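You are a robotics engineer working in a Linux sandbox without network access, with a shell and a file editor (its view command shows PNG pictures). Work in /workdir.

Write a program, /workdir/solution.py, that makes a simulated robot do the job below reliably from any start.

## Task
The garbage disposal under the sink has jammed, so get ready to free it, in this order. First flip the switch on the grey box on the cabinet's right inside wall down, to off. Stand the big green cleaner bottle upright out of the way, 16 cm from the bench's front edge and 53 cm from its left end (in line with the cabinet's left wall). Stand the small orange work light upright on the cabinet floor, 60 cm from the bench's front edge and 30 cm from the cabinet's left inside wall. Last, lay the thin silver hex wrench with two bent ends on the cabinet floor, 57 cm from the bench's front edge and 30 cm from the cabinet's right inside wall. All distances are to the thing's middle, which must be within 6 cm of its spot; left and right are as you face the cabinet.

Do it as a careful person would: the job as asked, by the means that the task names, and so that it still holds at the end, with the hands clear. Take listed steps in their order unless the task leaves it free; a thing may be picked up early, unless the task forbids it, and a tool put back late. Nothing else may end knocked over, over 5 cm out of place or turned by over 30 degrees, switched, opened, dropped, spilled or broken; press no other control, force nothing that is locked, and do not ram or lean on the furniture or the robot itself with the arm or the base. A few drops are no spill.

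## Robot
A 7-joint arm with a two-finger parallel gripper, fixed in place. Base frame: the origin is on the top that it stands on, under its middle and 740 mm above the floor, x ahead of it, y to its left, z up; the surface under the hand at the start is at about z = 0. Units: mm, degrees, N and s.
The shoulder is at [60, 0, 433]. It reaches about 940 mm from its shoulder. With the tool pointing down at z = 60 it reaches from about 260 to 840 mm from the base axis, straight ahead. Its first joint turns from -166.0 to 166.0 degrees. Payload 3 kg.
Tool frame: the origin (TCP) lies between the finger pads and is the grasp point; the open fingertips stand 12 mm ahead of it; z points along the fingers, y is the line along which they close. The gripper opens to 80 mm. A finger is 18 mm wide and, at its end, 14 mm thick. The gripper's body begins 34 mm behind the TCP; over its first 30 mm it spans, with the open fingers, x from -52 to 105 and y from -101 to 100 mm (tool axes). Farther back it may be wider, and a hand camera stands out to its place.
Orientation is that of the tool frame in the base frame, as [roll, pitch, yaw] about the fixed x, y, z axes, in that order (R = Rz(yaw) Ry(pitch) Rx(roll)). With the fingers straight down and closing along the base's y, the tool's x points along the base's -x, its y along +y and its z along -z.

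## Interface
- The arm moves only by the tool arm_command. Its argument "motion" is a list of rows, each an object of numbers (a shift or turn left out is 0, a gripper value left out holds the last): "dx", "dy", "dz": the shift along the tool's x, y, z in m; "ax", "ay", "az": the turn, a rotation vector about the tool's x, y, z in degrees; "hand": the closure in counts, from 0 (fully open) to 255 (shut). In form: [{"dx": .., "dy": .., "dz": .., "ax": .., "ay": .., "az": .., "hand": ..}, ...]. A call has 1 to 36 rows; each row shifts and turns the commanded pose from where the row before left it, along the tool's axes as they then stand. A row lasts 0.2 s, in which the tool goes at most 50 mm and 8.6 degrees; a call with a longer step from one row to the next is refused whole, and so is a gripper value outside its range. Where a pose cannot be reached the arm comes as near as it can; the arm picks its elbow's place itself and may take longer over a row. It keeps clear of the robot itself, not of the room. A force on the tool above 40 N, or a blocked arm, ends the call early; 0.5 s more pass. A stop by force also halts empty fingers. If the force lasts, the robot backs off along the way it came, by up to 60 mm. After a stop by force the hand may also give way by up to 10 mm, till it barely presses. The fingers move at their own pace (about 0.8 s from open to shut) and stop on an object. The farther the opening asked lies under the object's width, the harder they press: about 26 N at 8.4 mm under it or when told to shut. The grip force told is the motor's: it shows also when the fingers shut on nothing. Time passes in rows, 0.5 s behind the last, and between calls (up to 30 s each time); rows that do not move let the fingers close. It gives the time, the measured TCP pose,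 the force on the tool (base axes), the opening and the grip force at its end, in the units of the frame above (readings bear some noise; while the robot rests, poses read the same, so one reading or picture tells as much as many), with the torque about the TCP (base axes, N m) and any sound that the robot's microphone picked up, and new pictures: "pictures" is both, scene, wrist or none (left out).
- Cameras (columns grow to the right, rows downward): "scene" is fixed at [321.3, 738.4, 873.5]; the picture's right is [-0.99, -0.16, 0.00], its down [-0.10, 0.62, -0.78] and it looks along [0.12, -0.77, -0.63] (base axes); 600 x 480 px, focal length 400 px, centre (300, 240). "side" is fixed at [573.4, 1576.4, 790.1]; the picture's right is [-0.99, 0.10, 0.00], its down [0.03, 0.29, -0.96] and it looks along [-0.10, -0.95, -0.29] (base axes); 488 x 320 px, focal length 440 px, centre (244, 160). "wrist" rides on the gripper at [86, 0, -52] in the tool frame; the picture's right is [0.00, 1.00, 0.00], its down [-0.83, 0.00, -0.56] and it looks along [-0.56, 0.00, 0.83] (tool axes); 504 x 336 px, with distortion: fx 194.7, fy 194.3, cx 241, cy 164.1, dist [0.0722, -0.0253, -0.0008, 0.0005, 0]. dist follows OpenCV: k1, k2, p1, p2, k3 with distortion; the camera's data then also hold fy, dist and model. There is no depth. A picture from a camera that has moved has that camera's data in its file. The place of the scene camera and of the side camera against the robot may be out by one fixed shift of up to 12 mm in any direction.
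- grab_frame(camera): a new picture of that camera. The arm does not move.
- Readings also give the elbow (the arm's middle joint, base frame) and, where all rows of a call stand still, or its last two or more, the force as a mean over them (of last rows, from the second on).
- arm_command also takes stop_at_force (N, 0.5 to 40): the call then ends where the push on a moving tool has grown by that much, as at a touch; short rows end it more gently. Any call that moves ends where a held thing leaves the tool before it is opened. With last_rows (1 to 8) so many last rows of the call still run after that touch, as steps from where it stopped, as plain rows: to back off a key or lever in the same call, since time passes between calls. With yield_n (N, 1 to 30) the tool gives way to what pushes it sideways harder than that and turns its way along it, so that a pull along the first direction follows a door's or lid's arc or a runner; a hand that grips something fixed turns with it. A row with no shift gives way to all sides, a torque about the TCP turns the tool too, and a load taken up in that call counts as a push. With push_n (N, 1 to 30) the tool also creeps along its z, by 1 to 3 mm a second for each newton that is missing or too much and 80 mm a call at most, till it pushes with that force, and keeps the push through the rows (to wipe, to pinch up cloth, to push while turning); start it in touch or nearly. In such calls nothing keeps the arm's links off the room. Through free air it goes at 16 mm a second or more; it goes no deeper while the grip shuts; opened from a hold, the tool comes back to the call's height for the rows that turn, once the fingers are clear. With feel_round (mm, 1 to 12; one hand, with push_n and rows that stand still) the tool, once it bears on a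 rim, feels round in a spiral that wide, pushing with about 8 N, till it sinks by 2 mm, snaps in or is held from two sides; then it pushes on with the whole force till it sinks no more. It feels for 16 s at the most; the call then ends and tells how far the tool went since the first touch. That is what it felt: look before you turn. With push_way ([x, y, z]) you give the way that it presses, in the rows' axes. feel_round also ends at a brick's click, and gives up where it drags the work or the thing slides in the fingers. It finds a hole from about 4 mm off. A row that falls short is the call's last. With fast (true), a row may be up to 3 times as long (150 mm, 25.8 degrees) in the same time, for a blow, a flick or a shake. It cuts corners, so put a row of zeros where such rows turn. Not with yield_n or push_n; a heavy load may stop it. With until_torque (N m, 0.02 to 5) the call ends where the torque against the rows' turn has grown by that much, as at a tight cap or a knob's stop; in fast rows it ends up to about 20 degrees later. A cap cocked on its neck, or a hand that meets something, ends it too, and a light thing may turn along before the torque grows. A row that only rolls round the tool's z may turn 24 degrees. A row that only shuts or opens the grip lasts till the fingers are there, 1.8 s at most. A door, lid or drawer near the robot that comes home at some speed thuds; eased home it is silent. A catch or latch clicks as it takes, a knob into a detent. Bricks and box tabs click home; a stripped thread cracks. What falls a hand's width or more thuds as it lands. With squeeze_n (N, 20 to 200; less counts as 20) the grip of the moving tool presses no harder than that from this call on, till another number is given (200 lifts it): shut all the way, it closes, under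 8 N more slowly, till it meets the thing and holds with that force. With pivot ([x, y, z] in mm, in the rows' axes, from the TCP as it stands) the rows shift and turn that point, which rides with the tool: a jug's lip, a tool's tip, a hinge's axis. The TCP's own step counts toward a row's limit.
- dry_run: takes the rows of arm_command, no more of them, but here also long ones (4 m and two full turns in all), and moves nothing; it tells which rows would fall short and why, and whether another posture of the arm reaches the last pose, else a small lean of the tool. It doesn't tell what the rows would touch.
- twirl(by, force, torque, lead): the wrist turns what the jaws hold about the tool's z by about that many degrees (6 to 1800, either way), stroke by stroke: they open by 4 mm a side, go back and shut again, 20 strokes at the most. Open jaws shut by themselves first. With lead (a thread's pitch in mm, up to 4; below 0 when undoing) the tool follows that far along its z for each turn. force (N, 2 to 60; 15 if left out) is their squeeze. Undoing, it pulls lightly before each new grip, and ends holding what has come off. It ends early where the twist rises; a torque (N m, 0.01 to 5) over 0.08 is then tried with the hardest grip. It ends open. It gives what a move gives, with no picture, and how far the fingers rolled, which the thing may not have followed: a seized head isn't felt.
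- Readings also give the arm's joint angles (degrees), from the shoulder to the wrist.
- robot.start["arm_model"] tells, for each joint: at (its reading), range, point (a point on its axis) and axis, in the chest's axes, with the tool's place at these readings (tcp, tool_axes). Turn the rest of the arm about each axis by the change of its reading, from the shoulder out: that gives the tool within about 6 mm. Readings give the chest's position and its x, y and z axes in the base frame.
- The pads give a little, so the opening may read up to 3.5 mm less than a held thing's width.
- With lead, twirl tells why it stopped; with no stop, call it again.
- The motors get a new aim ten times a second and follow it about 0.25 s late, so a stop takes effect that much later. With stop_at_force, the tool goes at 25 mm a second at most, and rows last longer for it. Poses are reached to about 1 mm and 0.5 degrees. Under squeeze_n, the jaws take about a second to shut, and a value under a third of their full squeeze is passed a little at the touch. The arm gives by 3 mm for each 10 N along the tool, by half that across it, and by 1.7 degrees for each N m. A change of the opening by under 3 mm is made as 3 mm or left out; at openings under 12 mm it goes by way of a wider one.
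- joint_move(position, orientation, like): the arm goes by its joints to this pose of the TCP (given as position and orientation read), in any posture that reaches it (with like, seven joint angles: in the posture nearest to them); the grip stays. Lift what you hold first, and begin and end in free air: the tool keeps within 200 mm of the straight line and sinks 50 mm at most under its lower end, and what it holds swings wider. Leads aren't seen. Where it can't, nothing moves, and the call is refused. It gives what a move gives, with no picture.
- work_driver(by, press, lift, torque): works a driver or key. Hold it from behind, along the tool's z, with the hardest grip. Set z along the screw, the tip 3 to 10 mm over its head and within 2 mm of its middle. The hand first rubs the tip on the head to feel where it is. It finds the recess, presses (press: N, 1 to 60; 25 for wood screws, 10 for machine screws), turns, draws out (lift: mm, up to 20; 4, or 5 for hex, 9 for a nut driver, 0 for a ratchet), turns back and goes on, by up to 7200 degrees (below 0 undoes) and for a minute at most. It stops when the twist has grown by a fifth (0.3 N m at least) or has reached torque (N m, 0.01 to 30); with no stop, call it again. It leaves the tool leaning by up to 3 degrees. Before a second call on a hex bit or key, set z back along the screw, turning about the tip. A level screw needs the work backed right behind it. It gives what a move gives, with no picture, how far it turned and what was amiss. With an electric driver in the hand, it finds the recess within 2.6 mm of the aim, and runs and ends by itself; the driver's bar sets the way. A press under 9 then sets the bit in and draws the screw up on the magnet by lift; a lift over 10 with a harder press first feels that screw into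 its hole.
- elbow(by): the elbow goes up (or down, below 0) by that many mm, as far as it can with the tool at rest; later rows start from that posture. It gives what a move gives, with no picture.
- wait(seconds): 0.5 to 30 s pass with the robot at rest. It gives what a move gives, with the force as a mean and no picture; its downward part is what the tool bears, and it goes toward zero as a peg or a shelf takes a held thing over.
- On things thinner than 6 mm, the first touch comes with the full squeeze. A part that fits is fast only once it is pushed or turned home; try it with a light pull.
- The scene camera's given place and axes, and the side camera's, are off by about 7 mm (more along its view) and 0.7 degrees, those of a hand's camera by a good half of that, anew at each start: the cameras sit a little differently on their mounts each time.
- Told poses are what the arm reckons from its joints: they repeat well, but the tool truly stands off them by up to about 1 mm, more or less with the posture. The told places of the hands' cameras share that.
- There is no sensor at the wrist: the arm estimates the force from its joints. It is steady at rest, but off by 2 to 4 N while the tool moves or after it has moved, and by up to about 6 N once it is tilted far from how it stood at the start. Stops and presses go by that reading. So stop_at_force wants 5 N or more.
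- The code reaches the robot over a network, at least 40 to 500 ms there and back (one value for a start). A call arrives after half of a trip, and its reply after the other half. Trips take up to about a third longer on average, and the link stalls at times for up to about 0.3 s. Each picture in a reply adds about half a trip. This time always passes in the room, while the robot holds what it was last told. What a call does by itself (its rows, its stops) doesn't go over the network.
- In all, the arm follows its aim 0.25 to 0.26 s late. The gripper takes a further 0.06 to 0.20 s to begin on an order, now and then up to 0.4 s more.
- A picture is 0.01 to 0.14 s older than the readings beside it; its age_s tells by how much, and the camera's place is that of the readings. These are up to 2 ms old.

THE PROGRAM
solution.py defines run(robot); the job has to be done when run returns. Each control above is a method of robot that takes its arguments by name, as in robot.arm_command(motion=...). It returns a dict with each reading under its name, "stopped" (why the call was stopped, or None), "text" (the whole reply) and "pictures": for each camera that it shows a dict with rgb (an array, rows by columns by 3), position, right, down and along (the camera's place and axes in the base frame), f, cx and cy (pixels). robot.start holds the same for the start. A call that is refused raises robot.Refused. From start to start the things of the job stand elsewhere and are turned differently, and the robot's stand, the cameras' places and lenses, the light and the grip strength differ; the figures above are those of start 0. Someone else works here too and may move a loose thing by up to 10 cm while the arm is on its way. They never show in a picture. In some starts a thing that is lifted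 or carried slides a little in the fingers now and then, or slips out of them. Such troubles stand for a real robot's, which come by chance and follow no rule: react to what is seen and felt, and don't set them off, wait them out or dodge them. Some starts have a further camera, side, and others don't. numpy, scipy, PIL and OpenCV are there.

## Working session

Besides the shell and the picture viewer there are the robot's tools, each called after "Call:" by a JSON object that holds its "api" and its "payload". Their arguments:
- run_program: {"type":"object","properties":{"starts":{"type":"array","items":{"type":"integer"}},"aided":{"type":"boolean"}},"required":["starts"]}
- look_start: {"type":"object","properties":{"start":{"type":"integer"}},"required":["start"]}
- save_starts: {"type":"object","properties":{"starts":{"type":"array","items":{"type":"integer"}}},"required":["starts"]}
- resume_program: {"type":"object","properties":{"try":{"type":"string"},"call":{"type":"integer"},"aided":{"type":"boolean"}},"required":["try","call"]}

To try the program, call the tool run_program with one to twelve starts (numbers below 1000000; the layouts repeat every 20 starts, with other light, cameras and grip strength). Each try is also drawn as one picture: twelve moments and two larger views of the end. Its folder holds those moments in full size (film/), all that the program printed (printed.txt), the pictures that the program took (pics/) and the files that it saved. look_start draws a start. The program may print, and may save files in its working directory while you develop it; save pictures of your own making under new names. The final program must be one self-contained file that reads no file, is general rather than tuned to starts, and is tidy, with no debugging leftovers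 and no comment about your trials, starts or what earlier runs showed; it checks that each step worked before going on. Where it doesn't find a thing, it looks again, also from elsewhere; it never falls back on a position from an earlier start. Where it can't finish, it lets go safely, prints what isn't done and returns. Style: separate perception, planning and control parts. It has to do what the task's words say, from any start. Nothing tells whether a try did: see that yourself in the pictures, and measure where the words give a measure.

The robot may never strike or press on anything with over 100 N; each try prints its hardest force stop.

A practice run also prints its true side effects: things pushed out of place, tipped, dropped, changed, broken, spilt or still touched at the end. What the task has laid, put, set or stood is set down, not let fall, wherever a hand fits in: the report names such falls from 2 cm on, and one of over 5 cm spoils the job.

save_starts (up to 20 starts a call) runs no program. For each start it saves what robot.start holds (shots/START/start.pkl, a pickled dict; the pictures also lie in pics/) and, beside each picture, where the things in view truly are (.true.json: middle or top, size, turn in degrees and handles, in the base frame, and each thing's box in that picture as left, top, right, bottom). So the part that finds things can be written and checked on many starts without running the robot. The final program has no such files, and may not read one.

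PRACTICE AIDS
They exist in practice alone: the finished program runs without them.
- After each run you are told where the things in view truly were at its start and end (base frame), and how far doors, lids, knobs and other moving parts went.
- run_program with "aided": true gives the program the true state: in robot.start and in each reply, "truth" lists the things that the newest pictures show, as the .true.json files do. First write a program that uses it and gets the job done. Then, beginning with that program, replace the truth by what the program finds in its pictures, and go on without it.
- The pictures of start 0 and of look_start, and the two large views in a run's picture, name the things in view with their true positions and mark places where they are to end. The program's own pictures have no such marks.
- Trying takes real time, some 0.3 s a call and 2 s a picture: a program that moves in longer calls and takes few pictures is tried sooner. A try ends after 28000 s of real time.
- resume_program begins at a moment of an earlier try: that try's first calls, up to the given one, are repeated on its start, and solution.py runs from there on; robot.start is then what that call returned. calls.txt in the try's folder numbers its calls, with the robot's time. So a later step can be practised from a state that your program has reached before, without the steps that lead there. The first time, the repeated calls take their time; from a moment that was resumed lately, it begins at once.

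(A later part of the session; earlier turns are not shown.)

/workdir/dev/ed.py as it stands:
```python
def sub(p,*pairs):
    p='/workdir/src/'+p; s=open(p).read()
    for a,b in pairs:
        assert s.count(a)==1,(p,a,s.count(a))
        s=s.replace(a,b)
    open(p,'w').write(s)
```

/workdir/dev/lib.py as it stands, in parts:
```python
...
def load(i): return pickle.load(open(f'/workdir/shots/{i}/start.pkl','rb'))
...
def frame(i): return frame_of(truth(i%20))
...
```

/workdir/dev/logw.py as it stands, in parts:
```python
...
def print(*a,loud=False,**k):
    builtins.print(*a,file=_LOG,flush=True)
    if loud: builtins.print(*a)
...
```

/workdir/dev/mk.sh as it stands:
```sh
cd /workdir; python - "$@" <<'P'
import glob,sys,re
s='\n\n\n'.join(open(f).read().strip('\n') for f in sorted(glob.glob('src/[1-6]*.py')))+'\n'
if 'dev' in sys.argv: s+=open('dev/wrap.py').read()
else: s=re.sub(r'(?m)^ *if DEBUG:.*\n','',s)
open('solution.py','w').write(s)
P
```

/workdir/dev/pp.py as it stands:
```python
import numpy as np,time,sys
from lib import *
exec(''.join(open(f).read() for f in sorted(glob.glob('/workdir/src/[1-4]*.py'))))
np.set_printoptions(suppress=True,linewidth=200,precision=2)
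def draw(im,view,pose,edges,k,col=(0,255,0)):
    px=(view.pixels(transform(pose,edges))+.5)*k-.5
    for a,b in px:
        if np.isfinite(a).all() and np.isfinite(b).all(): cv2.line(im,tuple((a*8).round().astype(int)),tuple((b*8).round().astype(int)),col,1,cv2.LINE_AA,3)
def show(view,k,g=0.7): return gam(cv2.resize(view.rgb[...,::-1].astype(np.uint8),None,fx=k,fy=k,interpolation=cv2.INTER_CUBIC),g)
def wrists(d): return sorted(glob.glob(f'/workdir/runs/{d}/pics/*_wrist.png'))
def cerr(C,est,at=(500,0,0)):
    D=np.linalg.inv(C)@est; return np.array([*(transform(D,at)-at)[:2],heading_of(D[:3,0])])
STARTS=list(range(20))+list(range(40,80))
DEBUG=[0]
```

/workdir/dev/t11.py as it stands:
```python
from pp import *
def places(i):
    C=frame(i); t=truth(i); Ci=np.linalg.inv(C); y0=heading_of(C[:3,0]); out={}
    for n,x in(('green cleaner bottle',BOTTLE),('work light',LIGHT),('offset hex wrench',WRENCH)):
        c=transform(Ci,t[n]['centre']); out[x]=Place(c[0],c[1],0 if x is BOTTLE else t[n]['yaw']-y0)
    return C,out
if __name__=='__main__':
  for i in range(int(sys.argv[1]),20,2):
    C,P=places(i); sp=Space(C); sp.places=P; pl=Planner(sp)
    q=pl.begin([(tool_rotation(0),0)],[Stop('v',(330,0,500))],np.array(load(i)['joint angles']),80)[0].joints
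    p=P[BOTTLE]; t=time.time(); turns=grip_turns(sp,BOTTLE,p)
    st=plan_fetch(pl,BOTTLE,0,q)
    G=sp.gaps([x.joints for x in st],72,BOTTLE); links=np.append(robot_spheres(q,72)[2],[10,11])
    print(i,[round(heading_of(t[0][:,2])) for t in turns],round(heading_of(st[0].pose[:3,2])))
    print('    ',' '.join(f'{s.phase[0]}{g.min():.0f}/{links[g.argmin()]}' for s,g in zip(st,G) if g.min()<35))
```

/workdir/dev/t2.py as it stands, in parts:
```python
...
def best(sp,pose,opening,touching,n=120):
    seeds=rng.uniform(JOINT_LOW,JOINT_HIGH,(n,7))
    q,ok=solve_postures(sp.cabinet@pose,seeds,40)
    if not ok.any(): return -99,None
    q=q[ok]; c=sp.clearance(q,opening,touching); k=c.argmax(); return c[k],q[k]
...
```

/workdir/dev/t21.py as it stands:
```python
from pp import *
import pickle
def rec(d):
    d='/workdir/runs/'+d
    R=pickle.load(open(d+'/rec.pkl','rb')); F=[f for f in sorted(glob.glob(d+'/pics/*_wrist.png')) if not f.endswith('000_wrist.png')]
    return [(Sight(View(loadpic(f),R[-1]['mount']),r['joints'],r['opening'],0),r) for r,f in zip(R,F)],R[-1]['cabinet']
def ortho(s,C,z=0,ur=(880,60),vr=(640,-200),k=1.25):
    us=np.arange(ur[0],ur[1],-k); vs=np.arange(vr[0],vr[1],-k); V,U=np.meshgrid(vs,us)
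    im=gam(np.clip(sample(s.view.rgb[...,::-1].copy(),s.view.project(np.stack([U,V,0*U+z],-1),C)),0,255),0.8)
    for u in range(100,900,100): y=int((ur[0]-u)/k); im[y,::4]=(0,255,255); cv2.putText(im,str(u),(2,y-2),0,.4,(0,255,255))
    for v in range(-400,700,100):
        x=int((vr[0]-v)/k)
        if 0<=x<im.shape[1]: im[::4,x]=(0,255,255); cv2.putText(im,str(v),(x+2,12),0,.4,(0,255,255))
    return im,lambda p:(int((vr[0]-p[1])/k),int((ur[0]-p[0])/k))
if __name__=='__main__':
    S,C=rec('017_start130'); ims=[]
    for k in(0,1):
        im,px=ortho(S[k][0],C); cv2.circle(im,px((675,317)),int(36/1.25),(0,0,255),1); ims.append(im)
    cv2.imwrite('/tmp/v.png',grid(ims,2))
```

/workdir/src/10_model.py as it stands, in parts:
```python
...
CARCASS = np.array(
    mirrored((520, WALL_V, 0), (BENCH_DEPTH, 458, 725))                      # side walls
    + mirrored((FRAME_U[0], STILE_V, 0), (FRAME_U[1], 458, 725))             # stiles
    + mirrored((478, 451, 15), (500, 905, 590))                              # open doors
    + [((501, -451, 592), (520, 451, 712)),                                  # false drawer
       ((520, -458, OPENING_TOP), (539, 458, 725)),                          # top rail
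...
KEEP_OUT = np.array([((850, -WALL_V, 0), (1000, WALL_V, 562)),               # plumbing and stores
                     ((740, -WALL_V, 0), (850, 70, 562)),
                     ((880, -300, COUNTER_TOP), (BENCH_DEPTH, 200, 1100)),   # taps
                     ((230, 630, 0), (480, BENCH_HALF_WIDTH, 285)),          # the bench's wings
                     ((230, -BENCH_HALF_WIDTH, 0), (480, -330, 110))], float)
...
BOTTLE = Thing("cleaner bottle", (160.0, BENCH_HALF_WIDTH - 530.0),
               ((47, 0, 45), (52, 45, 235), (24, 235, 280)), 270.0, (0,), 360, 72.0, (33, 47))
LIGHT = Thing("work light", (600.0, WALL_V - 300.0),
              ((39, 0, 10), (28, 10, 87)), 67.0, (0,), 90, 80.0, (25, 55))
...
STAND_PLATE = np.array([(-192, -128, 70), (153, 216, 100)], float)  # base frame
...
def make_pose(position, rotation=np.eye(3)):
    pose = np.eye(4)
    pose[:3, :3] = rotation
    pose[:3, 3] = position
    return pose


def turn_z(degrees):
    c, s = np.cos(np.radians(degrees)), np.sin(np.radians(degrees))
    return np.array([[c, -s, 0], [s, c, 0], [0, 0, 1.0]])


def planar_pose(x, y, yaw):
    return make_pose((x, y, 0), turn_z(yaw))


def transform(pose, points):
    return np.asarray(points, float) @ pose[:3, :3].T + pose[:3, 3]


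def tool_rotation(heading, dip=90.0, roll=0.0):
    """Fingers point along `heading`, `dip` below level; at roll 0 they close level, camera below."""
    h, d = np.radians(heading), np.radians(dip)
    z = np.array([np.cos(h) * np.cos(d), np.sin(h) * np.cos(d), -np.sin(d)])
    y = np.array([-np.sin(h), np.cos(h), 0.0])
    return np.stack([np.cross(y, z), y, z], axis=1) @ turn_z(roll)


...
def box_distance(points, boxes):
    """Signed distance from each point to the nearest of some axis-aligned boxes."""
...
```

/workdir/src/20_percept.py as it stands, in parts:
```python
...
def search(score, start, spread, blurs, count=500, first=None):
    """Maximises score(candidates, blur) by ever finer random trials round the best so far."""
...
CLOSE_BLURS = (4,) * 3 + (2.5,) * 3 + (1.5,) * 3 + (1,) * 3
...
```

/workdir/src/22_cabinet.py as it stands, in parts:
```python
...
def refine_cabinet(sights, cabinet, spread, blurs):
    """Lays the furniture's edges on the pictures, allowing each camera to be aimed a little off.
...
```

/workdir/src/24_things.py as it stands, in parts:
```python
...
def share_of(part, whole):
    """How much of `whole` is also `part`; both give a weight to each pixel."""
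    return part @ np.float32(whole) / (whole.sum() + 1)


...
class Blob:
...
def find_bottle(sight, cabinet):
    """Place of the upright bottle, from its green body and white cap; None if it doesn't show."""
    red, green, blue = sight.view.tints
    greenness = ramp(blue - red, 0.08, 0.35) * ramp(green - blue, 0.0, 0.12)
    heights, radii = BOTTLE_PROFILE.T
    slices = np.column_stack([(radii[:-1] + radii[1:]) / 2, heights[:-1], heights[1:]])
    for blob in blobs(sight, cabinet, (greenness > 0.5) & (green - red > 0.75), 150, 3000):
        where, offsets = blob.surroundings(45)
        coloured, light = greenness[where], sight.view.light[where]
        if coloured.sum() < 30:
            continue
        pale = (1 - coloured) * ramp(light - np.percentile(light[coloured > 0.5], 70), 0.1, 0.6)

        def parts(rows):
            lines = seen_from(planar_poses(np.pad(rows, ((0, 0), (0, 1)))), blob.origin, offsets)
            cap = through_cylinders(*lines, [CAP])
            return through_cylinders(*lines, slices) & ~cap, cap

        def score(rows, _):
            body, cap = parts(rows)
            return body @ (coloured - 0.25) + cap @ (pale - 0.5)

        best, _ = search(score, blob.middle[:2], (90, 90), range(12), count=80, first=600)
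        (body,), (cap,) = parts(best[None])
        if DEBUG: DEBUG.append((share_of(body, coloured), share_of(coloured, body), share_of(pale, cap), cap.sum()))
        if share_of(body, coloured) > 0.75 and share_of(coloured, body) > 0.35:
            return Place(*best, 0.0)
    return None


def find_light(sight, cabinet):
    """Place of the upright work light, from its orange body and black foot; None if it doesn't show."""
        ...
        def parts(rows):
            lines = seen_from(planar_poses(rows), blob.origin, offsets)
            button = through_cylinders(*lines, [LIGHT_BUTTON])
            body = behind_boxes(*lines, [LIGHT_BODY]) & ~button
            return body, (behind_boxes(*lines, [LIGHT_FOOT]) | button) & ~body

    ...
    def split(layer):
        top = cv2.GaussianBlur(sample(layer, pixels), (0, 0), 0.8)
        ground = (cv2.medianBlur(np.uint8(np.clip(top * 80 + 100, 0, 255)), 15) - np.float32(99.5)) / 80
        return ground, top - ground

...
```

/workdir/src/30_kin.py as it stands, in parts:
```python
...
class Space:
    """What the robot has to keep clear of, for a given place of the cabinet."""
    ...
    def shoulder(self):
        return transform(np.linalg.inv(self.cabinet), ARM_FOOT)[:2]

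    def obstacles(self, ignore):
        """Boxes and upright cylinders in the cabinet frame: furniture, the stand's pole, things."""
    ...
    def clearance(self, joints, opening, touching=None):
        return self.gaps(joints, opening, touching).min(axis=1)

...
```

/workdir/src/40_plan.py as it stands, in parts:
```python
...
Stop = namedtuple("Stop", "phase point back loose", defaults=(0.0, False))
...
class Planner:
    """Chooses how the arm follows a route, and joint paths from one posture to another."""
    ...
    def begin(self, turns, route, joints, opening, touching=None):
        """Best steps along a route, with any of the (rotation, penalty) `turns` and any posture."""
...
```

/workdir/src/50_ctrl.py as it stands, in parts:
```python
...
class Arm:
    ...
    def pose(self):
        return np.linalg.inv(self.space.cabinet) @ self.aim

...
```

```bash
cd /workdir/dev; export OMP_NUM_THREADS=1; cat > t25.py <<'E'
from t11 import *
def arc(foot,yaw):
    a=turn_z(yaw)[:,0]; F=np.array([*foot,0.])
    return [F+a*(36*(np.sin(t)-1)*-1*0+270*np.cos(t))+np.array([0,0,270*np.sin(t)+51*np.cos(t)]) for t in np.radians(np.arange(0,91,15))]
for i in map(int,sys.argv[1:]):
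  C,P=places(i); sp=Space(C); sp.places=P; pl=Planner(sp); print(i,sp.shoulder.round(),np.round(P[LIGHT]))
  q=pl.begin([(tool_rotation(0),0)],[Stop('v',(330,0,500))],np.array(load(i)['joint angles']),80)[0].joints
  for foot in ((690,340),(630,310),(560,260),(450,180),(300,280)):
    out=[]
    for yaw in range(0,360,30):
      pts=arc(foot,yaw); body=np.linspace((*foot,52),pts[0],8)
      b,c=sp.obstacles(BOTTLE)
      if min(box_distance(body,[*CARCASS,*KEEP_OUT]).min(),box_distance(transform(C,body)+(0,0,30),[STAND_PLATE]).min())<30: continue
      route=[Stop('hover',pts[0],100),Stop('grip',pts[0]),*[Stop('carry',p) for p in pts[1:]],Stop('leave',pts[-1],60)]
      st=pl.begin([(tool_rotation(yaw+180,d,r),0) for d in(35,50,65,80,100,120) for r in(0,180)],route,q,72,BOTTLE)
      out.append('%d:'%yaw+('d%d/g%d'%(np.degrees(np.arccos(-st[0].pose[:3,2]@turn_z(yaw)[:,0])),sp.clearance([s.joints for s in st],72,BOTTLE).min()) if st else '--'))
    print(foot,*out,flush=True)
E
(python t25.py 10 6 > /tmp/a.txt & python t25.py 0 4 > /tmp/b.txt; wait); cat /tmp/a.txt /tmp/b.txt
```

```text
10 [ 180. -150.] [429. 310.  46.]
(690, 340) 180:-- 210:-- 240:-- 270:--
(630, 310) 150:-- 180:-- 210:-- 240:-- 270:--
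(560, 260) 30:-- 150:d65/g7 180:d50/g27 210:d65/g7 240:-- 270:-- 300:-- 330:--
(450, 180) 0:-- 30:-- 120:d65/g43 150:d80/g37 180:d65/g12 240:-- 270:d119/g15 300:d119/g38 330:--
(300, 280) 0:d119/g32 60:-- 90:d100/g36 120:d119/g38 150:d100/g36 180:d100/g36 210:-- 300:d119/g32 330:d100/g32
6 [163. -58.] [442. 311. -43.]
(690, 340) 180:-- 210:-- 240:-- 270:--
(630, 310) 150:-- 180:-- 210:-- 240:-- 270:--
(560, 260) 30:-- 150:d65/g7 180:d50/g27 210:-- 240:-- 270:-- 300:-- 330:--
(450, 180) 0:-- 30:-- 120:d65/g43 150:d80/g37 180:-- 270:d119/g15 300:d119/g29 330:--
(300, 280) 0:d119/g32 60:-- 90:d100/g24 120:d100/g36 150:d100/g36 180:d65/g43 270:-- 300:d119/g38 330:d119/g38
0 [ 162. -157.] [413. 211. -62.]
(690, 340) 180:-- 210:-- 240:-- 270:--
(630, 310) 150:-- 180:-- 210:-- 240:d50/g9 270:--
(560, 260) 30:-- 150:d65/g7 180:d50/g27 210:d50/g27 240:-- 270:-- 300:-- 330:--
(450, 180) 0:-- 30:-- 120:d65/g43 150:d80/g37 180:d65/g43 210:-- 240:-- 270:d119/g15 300:d119/g33 330:--
(300, 280) 0:d100/g36 60:-- 90:d100/g36 120:d100/g36 150:d100/g36 180:d100/g49 210:d119/g27 240:d119/g21 270:d119/g33 300:d100/g32 330:d119/g34
4 [ 180. -100.] [376. 177.  54.]
(690, 340) 180:-- 210:-- 240:-- 270:--
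(630, 310) 150:-- 180:-- 210:-- 240:d50/g9 270:--
(560, 260) 30:-- 150:d65/g7 180:d50/g27 210:-- 240:-- 270:-- 300:-- 330:--
(450, 180) 0:-- 30:-- 120:d65/g43 150:d80/g37 180:-- 240:-- 270:d119/g14 300:d119/g14 330:--
(300, 280) 0:d100/g36 60:-- 90:d100/g36 120:d100/g36 150:d100/g36 180:d100/g37 300:d119/g32 330:d119/g31
```

```bash
cd /workdir/dev; export OMP_NUM_THREADS=1; python - <<'E'
from ed import sub
sub('24_things.py',
("(body,), (cap,) = parts(best[None])","(body,), _ = parts(best[None])"),
("DEBUG.append((share_of(body, coloured), share_of(coloured, body), share_of(pale, cap), cap.sum()))","DEBUG.append((share_of(body, coloured), share_of(coloured, body)))"))
E
cat > t26.py <<'E'
from t21 import *
import re,ast
for d in sorted(glob.glob('/workdir/runs/01[05678]_start*')):
    L=open(d+'/log.txt').read()
    for name in('work light','hex wrench','cleaner bottle'):
        s=[(int(n),np.array(ast.literal_eval(p))) for n,p in re.findall(r'# (\d+) find_thing '+name+r' (\[.*?\])',L)]
        if len(s)>2 and max(np.hypot(*(s[k][1]-s[0][1])[:2]) for k in(1,2))>20:
            print(d[-12:],name,[(n,p.round().tolist()) for n,p in s[:3]])
            S,C=rec(os.path.basename(d))
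            if name=='work light': print('     ',[(r['n'],r['pose'][:3,3].round().astype(int).tolist(),(lambda p:p and (round(p.u),round(p.v)))(find_light(x,C))) for x,r in S if s[0][0]<r['n']<s[1][0]][-5:])
E
python t26.py
```

```text
015_start104 work light [(10, [377.0, 174.0, 53.0]), (78, [374.0, 176.0, 53.0]), (80, [471.0, 174.0, 53.0])]
      [(51, [601, 297, 272], None), (58, [560, 280, 306], None), (61, [556, 271, 273], None), (63, [602, 292, 272], None), (71, [138, 363, 333], None)]
015_start110 work light [(16, [430.0, 311.0, 50.0]), (62, [468.0, 231.0, 45.0]), (65, [469.0, 231.0, 43.0])]
      [(25, [535, -319, 340], None), (30, [540, -319, 337], None), (38, [637, 308, 273], None), (40, [677, 333, 272], None), (55, [126, 368, 333], None)]
016_start114 work light [(9, [440.0, 276.0, 49.0]), (63, [441.0, 271.0, 52.0]), (65, [473.0, 214.0, 52.0])]
      [(35, [681, 335, 272], None), (38, [612, 295, 275], None), (41, [638, 312, 273], None), (43, [681, 335, 272], None), (56, [97, 489, 333], (447, 264))]
016_start116 work light [(9, [444.0, 256.0, 40.0]), (60, [445.0, 254.0, 38.0]), (62, [490.0, 192.0, 39.0])]
      [(19, [539, -319, 336], None), (24, [540, -319, 337], None), (31, [631, 309, 273], None), (33, [678, 335, 272], None), (53, [94, 395, 333], (447, 254))]
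017_start125 work light [(10, [444.0, 248.0, 73.0]), (56, [444.0, 245.0, 76.0]), (58, [501.0, 253.0, 73.0])]
      [(22, [537, -319, 340], None), (27, [539, -319, 340], None), (37, [639, 312, 260], None), (39, [678, 328, 265], None), (48, [105, 382, 322], None)]
017_start127 work light [(11, [422.0, 276.0, 23.0]), (58, [421.0, 277.0, 18.0]), (60, [480.0, 299.0, 19.0])]
      [(22, [537, -319, 342], None), (27, [539, -319, 338], None), (37, [630, 302, 273], None), (39, [675, 331, 272], None), (51, [127, 367, 333], (424, 275))]
/018_start25 work light [(9, [440.0, 248.0, 69.0]), (53, [443.0, 248.0, -106.0]), (55, [507.0, 253.0, -108.0])]
      [(21, [537, -319, 336], None), (26, [543, -319, 335], None), (32, [628, 306, 260], None), (34, [681, 336, 265], None), (46, [97, 488, 322], None)]
```

```bash
cd /workdir; sh dev/mk.sh dev; python -c "import ast;ast.parse(open('solution.py').read())"
```

```text
(no output)
```

Call:
{"api": "run_program", "payload": {"starts": [132,133,134,135,136,137,138,139,140,141,142,143]}}

```text
start 132: the program ran to its end; ended at 202 s after 91 calls; force stops 0; side effects: none; picture: runs/019_start132/film.png
truly, at the start (base frame, mm): disposal switch middle [126.0, -535.0, 306.0], turned to 25.0 degrees (shut -25.0, open 25.0); green cleaner bottle middle [747.0, -104.0, 138.0], turned 97.0 degrees; work light middle [492.0, 33.0, 41.0], turned -131.0 degrees; sink cabinet floor top [339.0, -339.0, 0.0], turned -135.0 degrees; offset hex wrench middle [288.0, -85.0, 3.0], turned 40.0 degrees; white bottle cap middle [747.0, -104.0, 270.0], turned 97.0 degrees; work light button middle [492.0, 33.0, 85.0], slid to -0.0 (shut 0.0, open 3.0)
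truly, at the end (base frame, mm): disposal switch middle [126.0, -535.0, 294.0], turned to -25.0 degrees (shut -25.0, open 25.0); green cleaner bottle middle [407.0, 348.0, 138.0], turned 24.0 degrees; work light middle [509.0, -171.0, 41.0], turned -130.0 degrees; sink cabinet floor top [339.0, -339.0, 0.0], turned -135.0 degrees; offset hex wrench middle [286.0, -351.0, 3.0], turned 41.0 degrees
truly, parts that move: disposal switch turns from -25 (shut) to 25 (open) degrees: 25 at the start, -25 to 25 on the way, -25 at the end; work light button slides from 0 (shut) to 3 (open) mm: -0 at the start, -0 to -0 on the way, -0 at the end; right cabinet door turns from 0 (shut) to 178 (open) degrees: 177 at the start, 177 to 177 on the way, 177 at the end; tank temperature dial turns from -70 (shut) to 70 (open) degrees: 0 at the start, 0 to 0 on the way, 0 at the end; left cabinet door turns from 0 (shut) to 178 (open) degrees: 177 at the start, 177 to 177 on the way, 177 at the end; strap clasp turns from 0 (shut) to 90 (open) degrees: 0 at the start, 0 to 0 on the way, 0 at the end; extinguisher strap turns from 0 (shut) to 115 (open) degrees: 0 at the start, 0 to 0 on the way, 0 at the end; spray bottle trigger turns from 0 (shut) to 20 (open) degrees: -0 at the start, -0 to -0 on the way, -0 at the end
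The switch is off and all three things are on their spots.

start 133: the program ran to its end; ended at 206 s after 97 calls; force stops 0; side effects: none; picture: runs/019_start133/film.png
truly, at the start (base frame, mm): green cleaner bottle middle [747.0, -104.0, 138.0], turned 97.0 degrees; work light middle [455.0, 18.0, 41.0], turned -53.0 degrees; sink cabinet floor top [339.0, -339.0, 0.0], turned -135.0 degrees; offset hex wrench middle [330.0, -30.0, 3.0], turned -143.0 degrees
truly, at the end (base frame, mm): disposal switch middle [126.0, -535.0, 294.0], turned to -25.0 degrees (shut -25.0, open 25.0); green cleaner bottle middle [410.0, 346.0, 138.0], turned 32.0 degrees; work light middle [508.0, -171.0, 41.0], turned -76.0 degrees; sink cabinet floor top [339.0, -339.0, 0.0], turned -135.0 degrees; offset hex wrench middle [286.0, -350.0, 3.0], turned -144.0 degrees
truly, parts that move: work light button slides from 0 (shut) to 3 (open) mm: -0 at the start, -0 to -0 on the way, -0 at the end; disposal switch turns from -25 (shut) to 25 (open) degrees: 25 at the start, -25 to 25 on the way, -25 at the end; left cabinet door turns from 0 (shut) to 178 (open) degrees: 177 at the start, 177 to 177 on the way, 177 at the end; tank temperature dial turns from -70 (shut) to 70 (open) degrees: 0 at the start, 0 to 0 on the way, 0 at the end; right cabinet door turns from 0 (shut) to 178 (open) degrees: 177 at the start, 177 to 177 on the way, 177 at the end; strap clasp turns from 0 (shut) to 90 (open) degrees: 0 at the start, 0 to 0 on the way, 0 at the end; extinguisher strap turns from 0 (shut) to 115 (open) degrees: 0 at the start, 0 to 0 on the way, 0 at the end
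The switch is off and all three things are on their spots.

start 134: the program ran to its end; ended at 198 s after 97 calls; force stops 0; side effects: none; picture: runs/019_start134/film.png
truly, at the start (base frame, mm): green cleaner bottle middle [747.0, -104.0, 138.0], turned 97.0 degrees; work light middle [483.0, 33.0, 41.0], turned 8.0 degrees; sink cabinet floor top [339.0, -339.0, 0.0], turned -135.0 degrees; offset hex wrench middle [299.0, -64.0, 3.0], turned -150.0 degrees; fire extinguisher middle [900.0, -211.0, 393.0], turned -115.0 degrees; white bottle cap middle [747.0, -104.0, 270.0], turned 97.0 degrees
truly, at the end (base frame, mm): disposal switch middle [126.0, -535.0, 294.0], turned to -25.0 degrees (shut -25.0, open 25.0); green cleaner bottle middle [405.0, 349.0, 138.0], turned 36.0 degrees; work light middle [509.0, -171.0, 41.0], turned 8.0 degrees; sink cabinet floor top [339.0, -339.0, 0.0], turned -135.0 degrees; offset hex wrench middle [291.0, -348.0, 3.0], turned -137.0 degrees
truly, parts that move: work light button slides from 0 (shut) to 3 (open) mm: -0 at the start, -0 to -0 on the way, -0 at the end; disposal switch turns from -25 (shut) to 25 (open) degrees: 25 at the start, -25 to 25 on the way, -25 at the end; tank temperature dial turns from -70 (shut) to 70 (open) degrees: 0 at the start, 0 to 0 on the way, 0 at the end; right cabinet door turns from 0 (shut) to 178 (open) degrees: 177 at the start, 177 to 177 on the way, 177 at the end; left cabinet door turns from 0 (shut) to 178 (open) degrees: 177 at the start, 177 to 177 on the way, 177 at the end; strap clasp turns from 0 (shut) to 90 (open) degrees: 0 at the start, 0 to 0 on the way, 0 at the end; extinguisher strap turns from 0 (shut) to 115 (open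) degrees: 0 at the start, 0 to 0 on the way, 0 at the end; spray bottle trigger turns from 0 (shut) to 20 (open) degrees: -0 at the start, -0 to -0 on the way, -0 at the end
The switch is off and all three things are on their spots.

start 135: the program ran to its end; ended at 239 s after 104 calls; force stops 0; side effects: none; picture: runs/019_start135/film.png
truly, at the start (base frame, mm): disposal switch middle [467.0, -289.0, 306.0], turned to 25.0 degrees (shut -25.0, open 25.0); green cleaner bottle middle [602.0, 455.0, 138.0], turned 142.0 degrees; work light middle [344.0, 431.0, 41.0], turned 25.0 degrees; sink cabinet floor top [480.0, 0.0, 0.0], turned -90.0 degrees; offset hex wrench middle [277.0, 178.0, 3.0], turned -121.0 degrees
truly, at the end (base frame, mm): disposal switch middle [467.0, -289.0, 294.0], turned to -24.9 degrees (shut -25.0, open 25.0); green cleaner bottle middle [43.0, 543.0, 138.0], turned 100.0 degrees; work light middle [478.0, 241.0, 41.0], turned 49.0 degrees; sink cabinet floor top [480.0, 0.0, 0.0], turned -90.0 degrees; offset hex wrench middle [449.0, -43.0, 3.0], turned -121.0 degrees
truly, parts that move: disposal switch turns from -25 (shut) to 25 (open) degrees: 25 at the start, -24.9 to 25 on the way, -24.9 at the end; work light button slides from 0 (shut) to 3 (open) mm: -0 at the start, -0 to -0 on the way, -0 at the end; tank temperature dial turns from -70 (shut) to 70 (open) degrees: 0 at the start, 0 to 0 on the way, 0 at the end; right cabinet door turns from 0 (shut) to 178 (open) degrees: 177 at the start, 177 to 177 on the way, 177 at the end; left cabinet door turns from 0 (shut) to 178 (open) degrees: 177 at the start, 177 to 177 on the way, 177 at the end; strap clasp turns from 0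 (shut) to 90 (open) degrees: 0 at the start, 0 to 0 on the way, 0 at the end; extinguisher strap turns from 0 (shut) to 115 (open) degrees: 0 at the start, 0 to 0 on the way, 0 at the end; spray bottle trigger turns from 0 (shut) to 20 (open) degrees: -0 at the start, -0 to -0 on the way, -0 at the end
The switch is off and all three things are on their spots.

start 136: the program ran to its end; ended at 203 s after 102 calls; force stops 0; side effects: none; picture: runs/019_start136/film.png
truly, at the start (base frame, mm): disposal switch middle [467.0, -289.0, 306.0], turned to 25.0 degrees (shut -25.0, open 25.0); green cleaner bottle middle [602.0, 455.0, 138.0], turned 142.0 degrees; bench front strip top [5.0, 100.0, 0.0], turned -90.0 degrees; work light middle [324.0, 353.0, 41.0], turned -140.0 degrees; sink cabinet floor top [480.0, 0.0, 0.0], turned -90.0 degrees; offset hex wrench middle [290.0, 181.0, 3.0], turned 89.0 degrees
truly, at the end (base frame, mm): disposal switch middle [467.0, -289.0, 294.0], turned to -24.9 degrees (shut -25.0, open 25.0); green cleaner bottle middle [41.0, 529.0, 138.0], turned 87.0 degrees; bench front strip top [5.0, 100.0, 0.0], turned -90.0 degrees; work light middle [478.0, 235.0, 41.0], turned -140.0 degrees; sink cabinet floor top [480.0, 0.0, 0.0], turned -90.0 degrees; offset hex wrench middle [449.0, -44.0, 3.0], turned 89.0 degrees
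truly, parts that move: disposal switch turns from -25 (shut) to 25 (open) degrees: 25 at the start, -24.9 to 25 on the way, -24.9 at the end; work light button slides from 0 (shut) to 3 (open) mm: -0 at the start, -0 to -0 on the way, -0 at the end; tank temperature dial turns from -70 (shut) to 70 (open) degrees: 0 at the start, 0 to 0 on the way, 0 at the end; right cabinet door turns from 0 (shut) to 178 (open) degrees: 177 at the start, 177 to 177 on the way, 177 at the end; left cabinet door turns from 0 (shut) to 178 (open) degrees: 177 at the start, 177 to 177 on the way, 177 at the end; strap clasp turns from 0 (shut) to 90 (open) degrees: 0 at the start, 0 to 0 on the way, 0 at the end; extinguisher strap turns from 0 (shut) to 115 (open) degrees: 0 at the start, 0 to 0 on the way, 0 at the end; spray bottle trigger turns from 0 (shut) to 20 (open) degrees: -0 at the start, -0 to -0 on the way, -0 at the end
The switch is off and all three things are on their spots.

start 137: the program ran to its end; ended at 200 s after 94 calls; force stops 0; side effects: none; picture: runs/019_start137/film.png
truly, at the start (base frame, mm): disposal switch middle [126.0, -535.0, 306.0], turned to 25.0 degrees (shut -25.0, open 25.0); green cleaner bottle middle [747.0, -104.0, 138.0], turned 97.0 degrees; bench front strip top [74.0, 67.0, 0.0], turned -135.0 degrees; work light middle [511.0, 64.0, 41.0], turned 107.0 degrees; sink cabinet floor top [339.0, -339.0, 0.0], turned -135.0 degrees; offset hex wrench middle [352.0, -44.0, 3.0], turned 122.0 degrees; work light button middle [511.0, 64.0, 85.0], slid to -0.0 (shut 0.0, open 3.0); white bottle cap middle [747.0, -104.0, 270.0], turned 97.0 degrees
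truly, at the end (base frame, mm): disposal switch middle [126.0, -535.0, 294.0], turned to -24.9 degrees (shut -25.0, open 25.0); green cleaner bottle middle [417.0, 351.0, 138.0], turned 44.0 degrees; bench front strip top [74.0, 67.0, 0.0], turned -135.0 degrees; work light middle [509.0, -171.0, 41.0], turned 99.0 degrees; sink cabinet floor top [339.0, -339.0, 0.0], turned -135.0 degrees; offset hex wrench middle [292.0, -347.0, 3.0], turned 124.0 degrees
truly, parts that move: disposal switch turns from -25 (shut) to 25 (open) degrees: 25 at the start, -24.9 to 25 on the way, -24.9 at the end; work light button slides from 0 (shut) to 3 (open) mm: -0 at the start, -0 to -0 on the way, -0 at the end; right cabinet door turns from 0 (shut) to 178 (open) degrees: 177 at the start, 177 to 177 on the way, 177 at the end; tank temperature dial turns from -70 (shut) to 70 (open) degrees: 0 at the start, 0 to 0 on the way, 0 at the end; left cabinet door turns from 0 (shut) to 178 (open) degrees: 177 at the start, 177 to 177 on the way, 177 at the end; strap clasp turns from 0 (shut) to 90 (open) degrees: 0 at the start, 0 to 0 on the way, 0 at the end; extinguisher strap turns from 0 (shut) to 115 (open) degrees: 0 at the start, 0 to 0 on the way, 0 at the end; spray bottle trigger turns from 0 (shut) to 20 (open) degrees: -0 at the start, -0 to -0 on the way, -0 at the end
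The switch is off and all three things are on their spots.

start 138: the program ran to its end; ended at 208 s after 105 calls; force stops 0; side effects: none; picture: runs/019_start138/film.png
truly, at the start (base frame, mm): disposal switch middle [467.0, -289.0, 306.0], turned to 25.0 degrees (shut -25.0, open 25.0); green cleaner bottle middle [602.0, 455.0, 138.0], turned 142.0 degrees; work light middle [323.0, 424.0, 41.0], turned -73.0 degrees; sink cabinet floor top [480.0, 0.0, 0.0], turned -90.0 degrees; offset hex wrench middle [284.0, 163.0, 3.0], turned -49.0 degrees
truly, at the end (base frame, mm): disposal switch middle [467.0, -289.0, 294.0], turned to -25.0 degrees (shut -25.0, open 25.0); green cleaner bottle middle [42.0, 528.0, 138.0], turned 101.0 degrees; work light middle [478.0, 237.0, 41.0], turned -73.0 degrees; sink cabinet floor top [480.0, 0.0, 0.0], turned -90.0 degrees; offset hex wrench middle [452.0, -46.0, 3.0], turned -46.0 degrees
truly, parts that move: disposal switch turns from -25 (shut) to 25 (open) degrees: 25 at the start, -25 to 25 on the way, -25 at the end; work light button slides from 0 (shut) to 3 (open) mm: -0 at the start, -0 to -0 on the way, -0 at the end; tank temperature dial turns from -70 (shut) to 70 (open) degrees: 0 at the start, 0 to 0 on the way, 0 at the end; right cabinet door turns from 0 (shut) to 178 (open) degrees: 177 at the start, 177 to 177 on the way, 177 at the end; left cabinet door turns from 0 (shut) to 178 (open) degrees: 177 at the start, 177 to 177 on the way, 177 at the end; strap clasp turns from 0 (shut) to 90 (open) degrees: 0 at the start, 0 to 0 on the way, 0 at the end; extinguisher strap turns from 0 (shut) to 115 (open) degrees: 0 at the start, 0 to 0 on the way, 0 at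 the end; spray bottle trigger turns from 0 (shut) to 20 (open) degrees: -0 at the start, -0 to -0 on the way, -0 at the end
The switch is off and all three things are on their spots.

start 139: the program ran to its end; ended at 235 s after 111 calls; force stops 0; side effects: none; picture: runs/019_start139/film.png
truly, at the start (base frame, mm): green cleaner bottle middle [747.0, -104.0, 138.0], turned 97.0 degrees; work light middle [425.0, -30.0, 41.0], turned -51.0 degrees; sink cabinet floor top [339.0, -339.0, 0.0], turned -135.0 degrees; offset hex wrench middle [304.0, -78.0, 3.0], turned -123.0 degrees; work light button middle [425.0, -30.0, 85.0], slid to -0.0 (shut 0.0, open 3.0)
truly, at the end (base frame, mm): disposal switch middle [126.0, -535.0, 294.0], turned to -25.0 degrees (shut -25.0, open 25.0); green cleaner bottle middle [409.0, 351.0, 138.0], turned 67.0 degrees; work light middle [505.0, -172.0, 41.0], turned -81.0 degrees; sink cabinet floor top [339.0, -339.0, 0.0], turned -135.0 degrees; offset hex wrench middle [285.0, -351.0, 3.0], turned -120.0 degrees
truly, parts that move: work light button slides from 0 (shut) to 3 (open) mm: -0 at the start, -0 to -0 on the way, -0 at the end; disposal switch turns from -25 (shut) to 25 (open) degrees: 25 at the start, -25 to 25 on the way, -25 at the end; tank temperature dial turns from -70 (shut) to 70 (open) degrees: 0 at the start, 0 to 0 on the way, 0 at the end; right cabinet door turns from 0 (shut) to 178 (open) degrees: 177 at the start, 177 to 177 on the way, 177 at the end; left cabinet door turns from 0 (shut) to 178 (open) degrees: 177 at the start, 177 to 177 on the way, 177 at the end; strap clasp turns from 0 (shut) to 90 (open) degrees: 0 at the start, 0 to 0 on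 the way, 0 at the end; extinguisher strap turns from 0 (shut) to 115 (open) degrees: 0 at the start, 0 to 0 on the way, 0 at the end; spray bottle trigger turns from 0 (shut) to 20 (open) degrees: -0 at the start, -0 to -0 on the way, -0 at the end
The switch is off and all three things are on their spots.

start 140: the program ran to its end; ended at 183 s after 82 calls; force stops 0; side effects: none; picture: runs/019_start140/film.png
truly, at the start (base frame, mm): green cleaner bottle middle [818.0, -33.0, 138.0], turned 97.0 degrees; bench front strip top [145.0, 138.0, 0.0], turned -135.0 degrees; work light middle [498.0, 84.0, 41.0], turned -107.0 degrees; sink cabinet floor top [410.0, -269.0, 0.0], turned -135.0 degrees; offset hex wrench middle [375.0, -7.0, 3.0], turned -123.0 degrees; work light button middle [498.0, 84.0, 85.0], slid to -0.0 (shut 0.0, open 3.0)
truly, at the end (base frame, mm): disposal switch middle [197.0, -464.0, 294.0], turned to -25.0 degrees (shut -25.0, open 25.0); green cleaner bottle middle [482.0, 430.0, 138.0], turned 97.0 degrees; bench front strip top [145.0, 138.0, 0.0], turned -135.0 degrees; work light middle [578.0, -99.0, 41.0], turned -107.0 degrees; sink cabinet floor top [410.0, -269.0, 0.0], turned -135.0 degrees; offset hex wrench middle [361.0, -275.0, 3.0], turned -122.0 degrees
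truly, parts that move: work light button slides from 0 (shut) to 3 (open) mm: -0 at the start, -0 to -0 on the way, -0 at the end; disposal switch turns from -25 (shut) to 25 (open) degrees: 25 at the start, -25 to 25 on the way, -25 at the end; tank temperature dial turns from -70 (shut) to 70 (open) degrees: 0 at the start, 0 to 0 on the way, 0 at the end; right cabinet door turns from 0 (shut) to 178 (open) degrees: 177 at the start, 177 to 177 on the way, 177 at the end; left cabinet door turns from 0 (shut) to 178 (open) degrees: 177 at the start, 177 to 177 on the way, 177 at the end; strap clasp turns from 0 (shut) to 90 (open) degrees: 0 at the start, 0 to 0 on the way, 0 at the end; extinguisher strap turns from 0 (shut) to 115 (open) degrees: 0 at the start, 0 to 0 on the way, 0 at the end; spray bottle trigger turns from 0 (shut) to 20 (open) degrees: -0 at the start, -0 to -0 on the way, -0 at the end
The switch is off and all three things are on their spots.

start 141: the program ran to its end; ended at 179 s after 89 calls; force stops 0; side effects: none; picture: runs/019_start141/film.png
truly, at the start (base frame, mm): disposal switch middle [467.0, -239.0, 306.0], turned to 25.0 degrees (shut -25.0, open 25.0); green cleaner bottle middle [602.0, 505.0, 138.0], turned 142.0 degrees; bench front strip top [5.0, 150.0, 0.0], turned -90.0 degrees; work light middle [280.0, 366.0, 41.0], turned -3.0 degrees; sink cabinet floor top [480.0, 50.0, 0.0], turned -90.0 degrees; offset hex wrench middle [279.0, 228.0, 3.0], turned -2.0 degrees; work light button middle [280.0, 366.0, 85.0], slid to -0.0 (shut 0.0, open 3.0)
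truly, at the end (base frame, mm): disposal switch middle [467.0, -239.0, 294.0], turned to -25.0 degrees (shut -25.0, open 25.0); green cleaner bottle middle [41.0, 585.0, 138.0], turned -175.0 degrees; bench front strip top [5.0, 150.0, 0.0], turned -90.0 degrees; work light middle [477.0, 286.0, 41.0], turned -38.0 degrees; sink cabinet floor top [480.0, 50.0, 0.0], turned -90.0 degrees; offset hex wrench middle [453.0, 5.0, 3.0], turned -7.0 degrees
truly, parts that move: disposal switch turns from -25 (shut) to 25 (open) degrees: 25 at the start, -25 to 25 on the way, -25 at the end; work light button slides from 0 (shut) to 3 (open) mm: -0 at the start, -0 to -0 on the way, -0 at the end; tank temperature dial turns from -70 (shut) to 70 (open) degrees: 0 at the start, 0 to 0 on the way, 0 at the end; right cabinet door turns from 0 (shut) to 178 (open) degrees: 177 at the start, 177 to 177 on the way, 177 at the end; left cabinet door turns from 0 (shut) to 178 (open) degrees: 177 at the start, 177 to 177 on the way, 177 at the end; strap clasp turns from 0 (shut) to 90 (open) degrees: 0 at the start, 0 to 0 on the way, 0 at the end; extinguisher strap turns from 0 (shut) to 115 (open) degrees: 0 at the start, 0 to 0 on the way, 0 at the end; spray bottle trigger turns from 0 (shut) to 20 (open) degrees: -0 at the start, -0 to -0 on the way, -0 at the end
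The switch is off and all three things are on their spots.

start 142: the program ran to its end; ended at 227 s after 98 calls; force stops 0; side effects: none; picture: runs/019_start142/film.png
truly, at the start (base frame, mm): disposal switch middle [162.0, -499.0, 306.0], turned to 25.0 degrees (shut -25.0, open 25.0); green cleaner bottle middle [783.0, -68.0, 138.0], turned 97.0 degrees; bench front strip top [110.0, 103.0, 0.0], turned -135.0 degrees; work light middle [561.0, 117.0, 41.0], turned 132.0 degrees; sink cabinet floor top [375.0, -304.0, 0.0], turned -135.0 degrees; offset hex wrench middle [369.0, -18.0, 3.0], turned -129.0 degrees
truly, at the end (base frame, mm): disposal switch middle [162.0, -499.0, 294.0], turned to -24.9 degrees (shut -25.0, open 25.0); green cleaner bottle middle [442.0, 384.0, 138.0], turned 53.0 degrees; bench front strip top [110.0, 103.0, 0.0], turned -135.0 degrees; work light middle [538.0, -136.0, 41.0], turned 102.0 degrees; sink cabinet floor top [375.0, -304.0, 0.0], turned -135.0 degrees; offset hex wrench middle [324.0, -309.0, 3.0], turned -130.0 degrees
truly, parts that move: disposal switch turns from -25 (shut) to 25 (open) degrees: 25 at the start, -24.9 to 25 on the way, -24.9 at the end; work light button slides from 0 (shut) to 3 (open) mm: -0 at the start, -0 to -0 on the way, -0 at the end; tank temperature dial turns from -70 (shut) to 70 (open) degrees: 0 at the start, 0 to 0 on the way, 0 at the end; right cabinet door turns from 0 (shut) to 178 (open) degrees: 177 at the start, 177 to 177 on the way, 177 at the end; left cabinet door turns from 0 (shut) to 178 (open) degrees: 177 at the start, 177 to 177 on the way, 177 at the end; strap clasp turns from 0 (shut) to 90 (open) degrees: 0 at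 the start, 0 to 0 on the way, 0 at the end; extinguisher strap turns from 0 (shut) to 115 (open) degrees: 0 at the start, 0 to 0 on the way, 0 at the end; spray bottle trigger turns from 0 (shut) to 20 (open) degrees: -0 at the start, -0 to -0 on the way, -0 at the end
The switch is off and all three things are on their spots.

start 143: the program ran to its end; ended at 203 s after 111 calls; force stops 0; side effects: none; picture: runs/019_start143/film.png
truly, at the start (base frame, mm): green cleaner bottle middle [602.0, 455.0, 138.0], turned 142.0 degrees; work light middle [327.0, 365.0, 41.0], turned -167.0 degrees; sink cabinet floor top [480.0, 0.0, 0.0], turned -90.0 degrees; offset hex wrench middle [281.0, 236.0, 3.0], turned 97.0 degrees; tank temperature dial middle [843.0, -152.0, 313.0], turned to 0.0 degrees (shut -70.0, open 70.0)
truly, at the end (base frame, mm): disposal switch middle [467.0, -289.0, 294.0], turned to -24.9 degrees (shut -25.0, open 25.0); green cleaner bottle middle [38.0, 533.0, 138.0], turned 97.0 degrees; work light middle [480.0, 236.0, 41.0], turned 163.0 degrees; sink cabinet floor top [480.0, 0.0, 0.0], turned -90.0 degrees; offset hex wrench middle [451.0, -46.0, 3.0], turned 98.0 degrees
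truly, parts that move: tank temperature dial turns from -70 (shut) to 70 (open) degrees: 0 at the start, 0 to 0 on the way, 0 at the end; mixer tap spout turns from 0 (shut) to 60 (open) degrees: 0 at the start, 0 to 0 on the way, 0 at the end; disposal switch turns from -25 (shut) to 25 (open) degrees: 25 at the start, -24.9 to 25 on the way, -24.9 at the end; work light button slides from 0 (shut) to 3 (open) mm: -0 at the start, -0 to -0 on the way, -0 at the end; right cabinet door turns from 0 (shut) to 178 (open) degrees: 177 at the start, 177 to 177 on the way, 177 at the end; left cabinet door turns from 0 (shut) to 178 (open) degrees: 177 at the start, 177 to 177 on the way, 177 at the end; strap clasp turns from 0 (shut) to 90 (open) degrees: 0 at the start, 0 to 0 on the way, 0 at the end; extinguisher strap turns from 0 (shut) to 115 (open) degrees: 0 at the start, 0 to 0 on the way, 0 at the end
The switch is off and all three things are on their spots.
```

```bash
cd /workdir/dev; python ev.py 019 | cut -c1-170; python - <<'E'
import glob,re,numpy as np
# negative modelled gaps on joint paths: which call, and the start posture's gap
for d in sorted(glob.glob('/workdir/runs/01[789]_start*')):
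    L=[l for l in open(d+'/log.txt') if '# path' in l]
    g=[float(re.search(r'path \(\d+, ([-\d.]+)',l)[1]) if 'None' not in l else -99 for l in L]
    print(d[-3:],[(k,int(x)) for k,x in enumerate(g) if x<15],end='; ')
E
```

```text
132 (-1,-3,-0.2)0.66 (1,-2,-0.1)0.59 b(-0,-1) b(-4,2) b(-4,1) gap 13.0 path -2.0 fetches 3 presses 1 clicks 1
133 (-1,1,0.0)0.67 (0,-1,0.2)0.49 b(-8,-2) b(-1,4) b(-2,3) gap 12.0 path 36.0 fetches 4 presses 1 clicks 1
134 (2,-4,-0.5)0.69 (1,-2,0.3)0.58 b(2,5) b(3,1) b(2,1) gap 13.0 path 8.0 fetches 3 presses 1 clicks 1
135 (1,3,0.1)0.71 (0,-1,0.2)0.61 b(3,5) b(2,1) b(0,-0) gap 11.0 path -6.0 fetches 3 presses 1 clicks 1
136 (-3,1,-0.3)0.57 (-2,-7,0.1)0.47 b(-7,-3) b(4,7) b(2,5) gap 8.0 path -13.0 fetches 3 presses 1 clicks 1
137 (2,1,-0.1)0.56 (3,3,0.0)0.6 b(1,1) b(-4,-1) b(-4,-1) gap 13.0 path 35.0 fetches 4 presses 1 clicks 1
138 (1,4,-0.0)0.61 (-0,-2,-0.0)0.44 b(-0,3) b(-1,3) b(-2,2) gap 13.0 path 4.0 fetches 3 presses 1 clicks 1
139 (4,-7,0.3)0.63 (0,-4,-0.1)0.49 b(-9,-1) b(-0,5) b(-1,4) gap 13.0 path -3.0 fetches 5 presses 1 clicks 1
       54 arm_c t 126.0 [441.8, 184.6, 106.8] q [48, 31, -37, 150, 76, 18, -98] F [1.5, -0.6, -0.7] w 41.5 0.0 ['stopped in row 4: the held thing left the tool; the comma
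140 (4,-0,0.3)0.57 (0,-2,0.0)0.39 b(-14,-7) b(-1,1) b(-0,-0) gap 13.0 path 28.0 fetches 3 presses 1 clicks 1
141 (-1,2,0.5)0.58 (-1,-5,0.7)0.43 b(-10,1) b(10,4) b(5,3) gap 12.0 path 27.0 fetches 3 presses 1 clicks 1
142 (3,1,0.3)0.67 (-2,-6,0.1)0.49 b(-9,-2) b(14,10) b(2,5) b(-51,-10) b(-49,-11) b(-53,-12) gap 7.0 path 2.0 fetches 4 presses 1 clicks 1
       39 arm_c t 88.7 [642.5, 319.8, 310.3] q [60, 41, -56, 131, -151, 61, 19] F [0.4, 0.8, -1.3] w 33.2 0.0 ['stopped in row 12: the held thing left the tool; the comma
143 (-32,7,0.4)0.59 (-0,-5,0.2)0.51 b(6,7) b(2,4) b(1,3) gap 13.0 path -8.0 fetches 3 presses 1 clicks 1
120 [(0, 13)]; 121 []; 122 []; 123 [(0, -8)]; 124 [(0, -12)]; 125 [(0, -22)]; 126 [(0, -18)]; 127 []; 128 []; 129 [(0, -7)]; 130 [(6, -5)]; 131 []; 104 [(0, -7)]; 130 []; t25 [(0, 8)]; t29 [(0, -25)]; 132 [(0, -2)]; 133 []; 134 [(0, 8)]; 135 [(0, -6), (5, 11)]; 136 [(0, -13)]; 137 []; 138 [(0, 4)]; 139 [(0, -3)]; 140 []; 141 []; 142 [(0, 2)]; 143 [(0, -8)]; 
```

```bash
cd /workdir/dev; export OMP_NUM_THREADS=1; cat > t27.py <<'E'
from t21 import *
rng=np.random.default_rng(0)
for d in sys.argv[1:]:
    S,C=rec(d); i=int(d.split('start')[1]); T=frame(i); out=[]
    for off in((0,0,0),(70,0,0),(-70,0,0),(0,70,0),(0,-70,0),(0,0,9),(120,90,-12)):
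        c,f=refine_cabinet([S[0][0],S[1][0]],T@make_pose((260,0,0))@planar_pose(*off)@make_pose((-260,0,0)),(40,40,5),CLOSE_BLURS)
        out.append('%.2f%s'%(f,cerr(T,c).round().astype(int).tolist()))
    print(d,*out,flush=True)
E
python t27.py 019_start140 019_start141 019_start135 > /tmp/a.txt & python t27.py 018_start130 019_start138 019_start137 > /tmp/b.txt; wait; cat /tmp/a.txt /tmp/b.txt
```

```text
019_start140 0.39[0, -2, 0] 0.23[26, 1, 3] 0.30[-33, -11, -3] 0.38[1, -1, 0] 0.38[0, -3, 0] 0.23[24, -7, 4] 0.23[122, -40, -14]
019_start141 0.44[-1, -5, 1] 0.28[22, -6, 4] 0.36[-36, -14, -2] 0.42[-1, -4, 1] 0.42[-1, -5, 1] 0.29[23, -7, 4] 0.18[122, -8, -16]
019_start135 0.61[0, -1, 0] 0.40[26, 3, 3] 0.45[-33, -5, -3] 0.58[0, -1, 0] 0.59[0, 0, 0] 0.40[26, 3, 3] 0.22[123, -28, -14]
018_start130 0.43[-2, -5, 0] 0.29[23, -8, 4] 0.40[-35, -13, -3] 0.41[0, -4, 0] 0.43[-3, -16, 1] 0.29[24, -7, 4] 0.22[112, -73, -9]
019_start138 0.44[0, -2, 0] 0.27[26, 2, 3] 0.29[-34, -8, -3] 0.42[0, -2, 0] 0.43[-1, -2, 0] 0.26[26, 2, 3] 0.23[121, -31, -14]
019_start137 0.60[3, 3, 0] 0.56[3, 3, 0] 0.47[-22, 0, -3] 0.57[3, 3, 0] 0.58[3, 3, 0] 0.38[29, 6, 3] 0.21[126, -37, -14]
```

Call:
{"api": "save_starts", "payload": {"starts": [127,143,200,201,202,203,204,205,206,207,208,209,210,211,212,213,214,215,216,217]}}

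```text
shots/127: start.pkl, pics/000_scene.true.json, pics/000_wrist.true.json, pics/000_side.true.json
shots/143: start.pkl, pics/000_scene.true.json, pics/000_wrist.true.json, pics/000_side.true.json
shots/200: start.pkl, pics/000_scene.true.json, pics/000_wrist.true.json, pics/000_side.true.json
shots/201: start.pkl, pics/000_scene.true.json, pics/000_wrist.true.json, pics/000_side.true.json
shots/202: start.pkl, pics/000_scene.true.json, pics/000_wrist.true.json, pics/000_side.true.json
shots/203: start.pkl, pics/000_scene.true.json, pics/000_wrist.true.json, pics/000_side.true.json
shots/204: start.pkl, pics/000_scene.true.json, pics/000_wrist.true.json, pics/000_side.true.json
shots/205: start.pkl, pics/000_scene.true.json, pics/000_wrist.true.json, pics/000_side.true.json
shots/206: start.pkl, pics/000_scene.true.json, pics/000_wrist.true.json, pics/000_side.true.json
shots/207: start.pkl, pics/000_scene.true.json, pics/000_wrist.true.json, pics/000_side.true.json
shots/208: start.pkl, pics/000_scene.true.json, pics/000_wrist.true.json, pics/000_side.true.json
shots/209: start.pkl, pics/000_scene.true.json, pics/000_wrist.true.json, pics/000_side.true.json
shots/210: start.pkl, pics/000_scene.true.json, pics/000_wrist.true.json, pics/000_side.true.json
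shots/211: start.pkl, pics/000_scene.true.json, pics/000_wrist.true.json, pics/000_side.true.json
shots/212: start.pkl, pics/000_scene.true.json, pics/000_wrist.true.json, pics/000_side.true.json
shots/213: start.pkl, pics/000_scene.true.json, pics/000_wrist.true.json, pics/000_side.true.json
shots/214: start.pkl, pics/000_scene.true.json, pics/000_wrist.true.json, pics/000_side.true.json
shots/215: start.pkl, pics/000_scene.true.json, pics/000_wrist.true.json, pics/000_side.true.json
shots/216: start.pkl, pics/000_scene.true.json, pics/000_wrist.true.json, pics/000_side.true.json
shots/217: start.pkl, pics/000_scene.true.json, pics/000_wrist.true.json, pics/000_side.true.json
```

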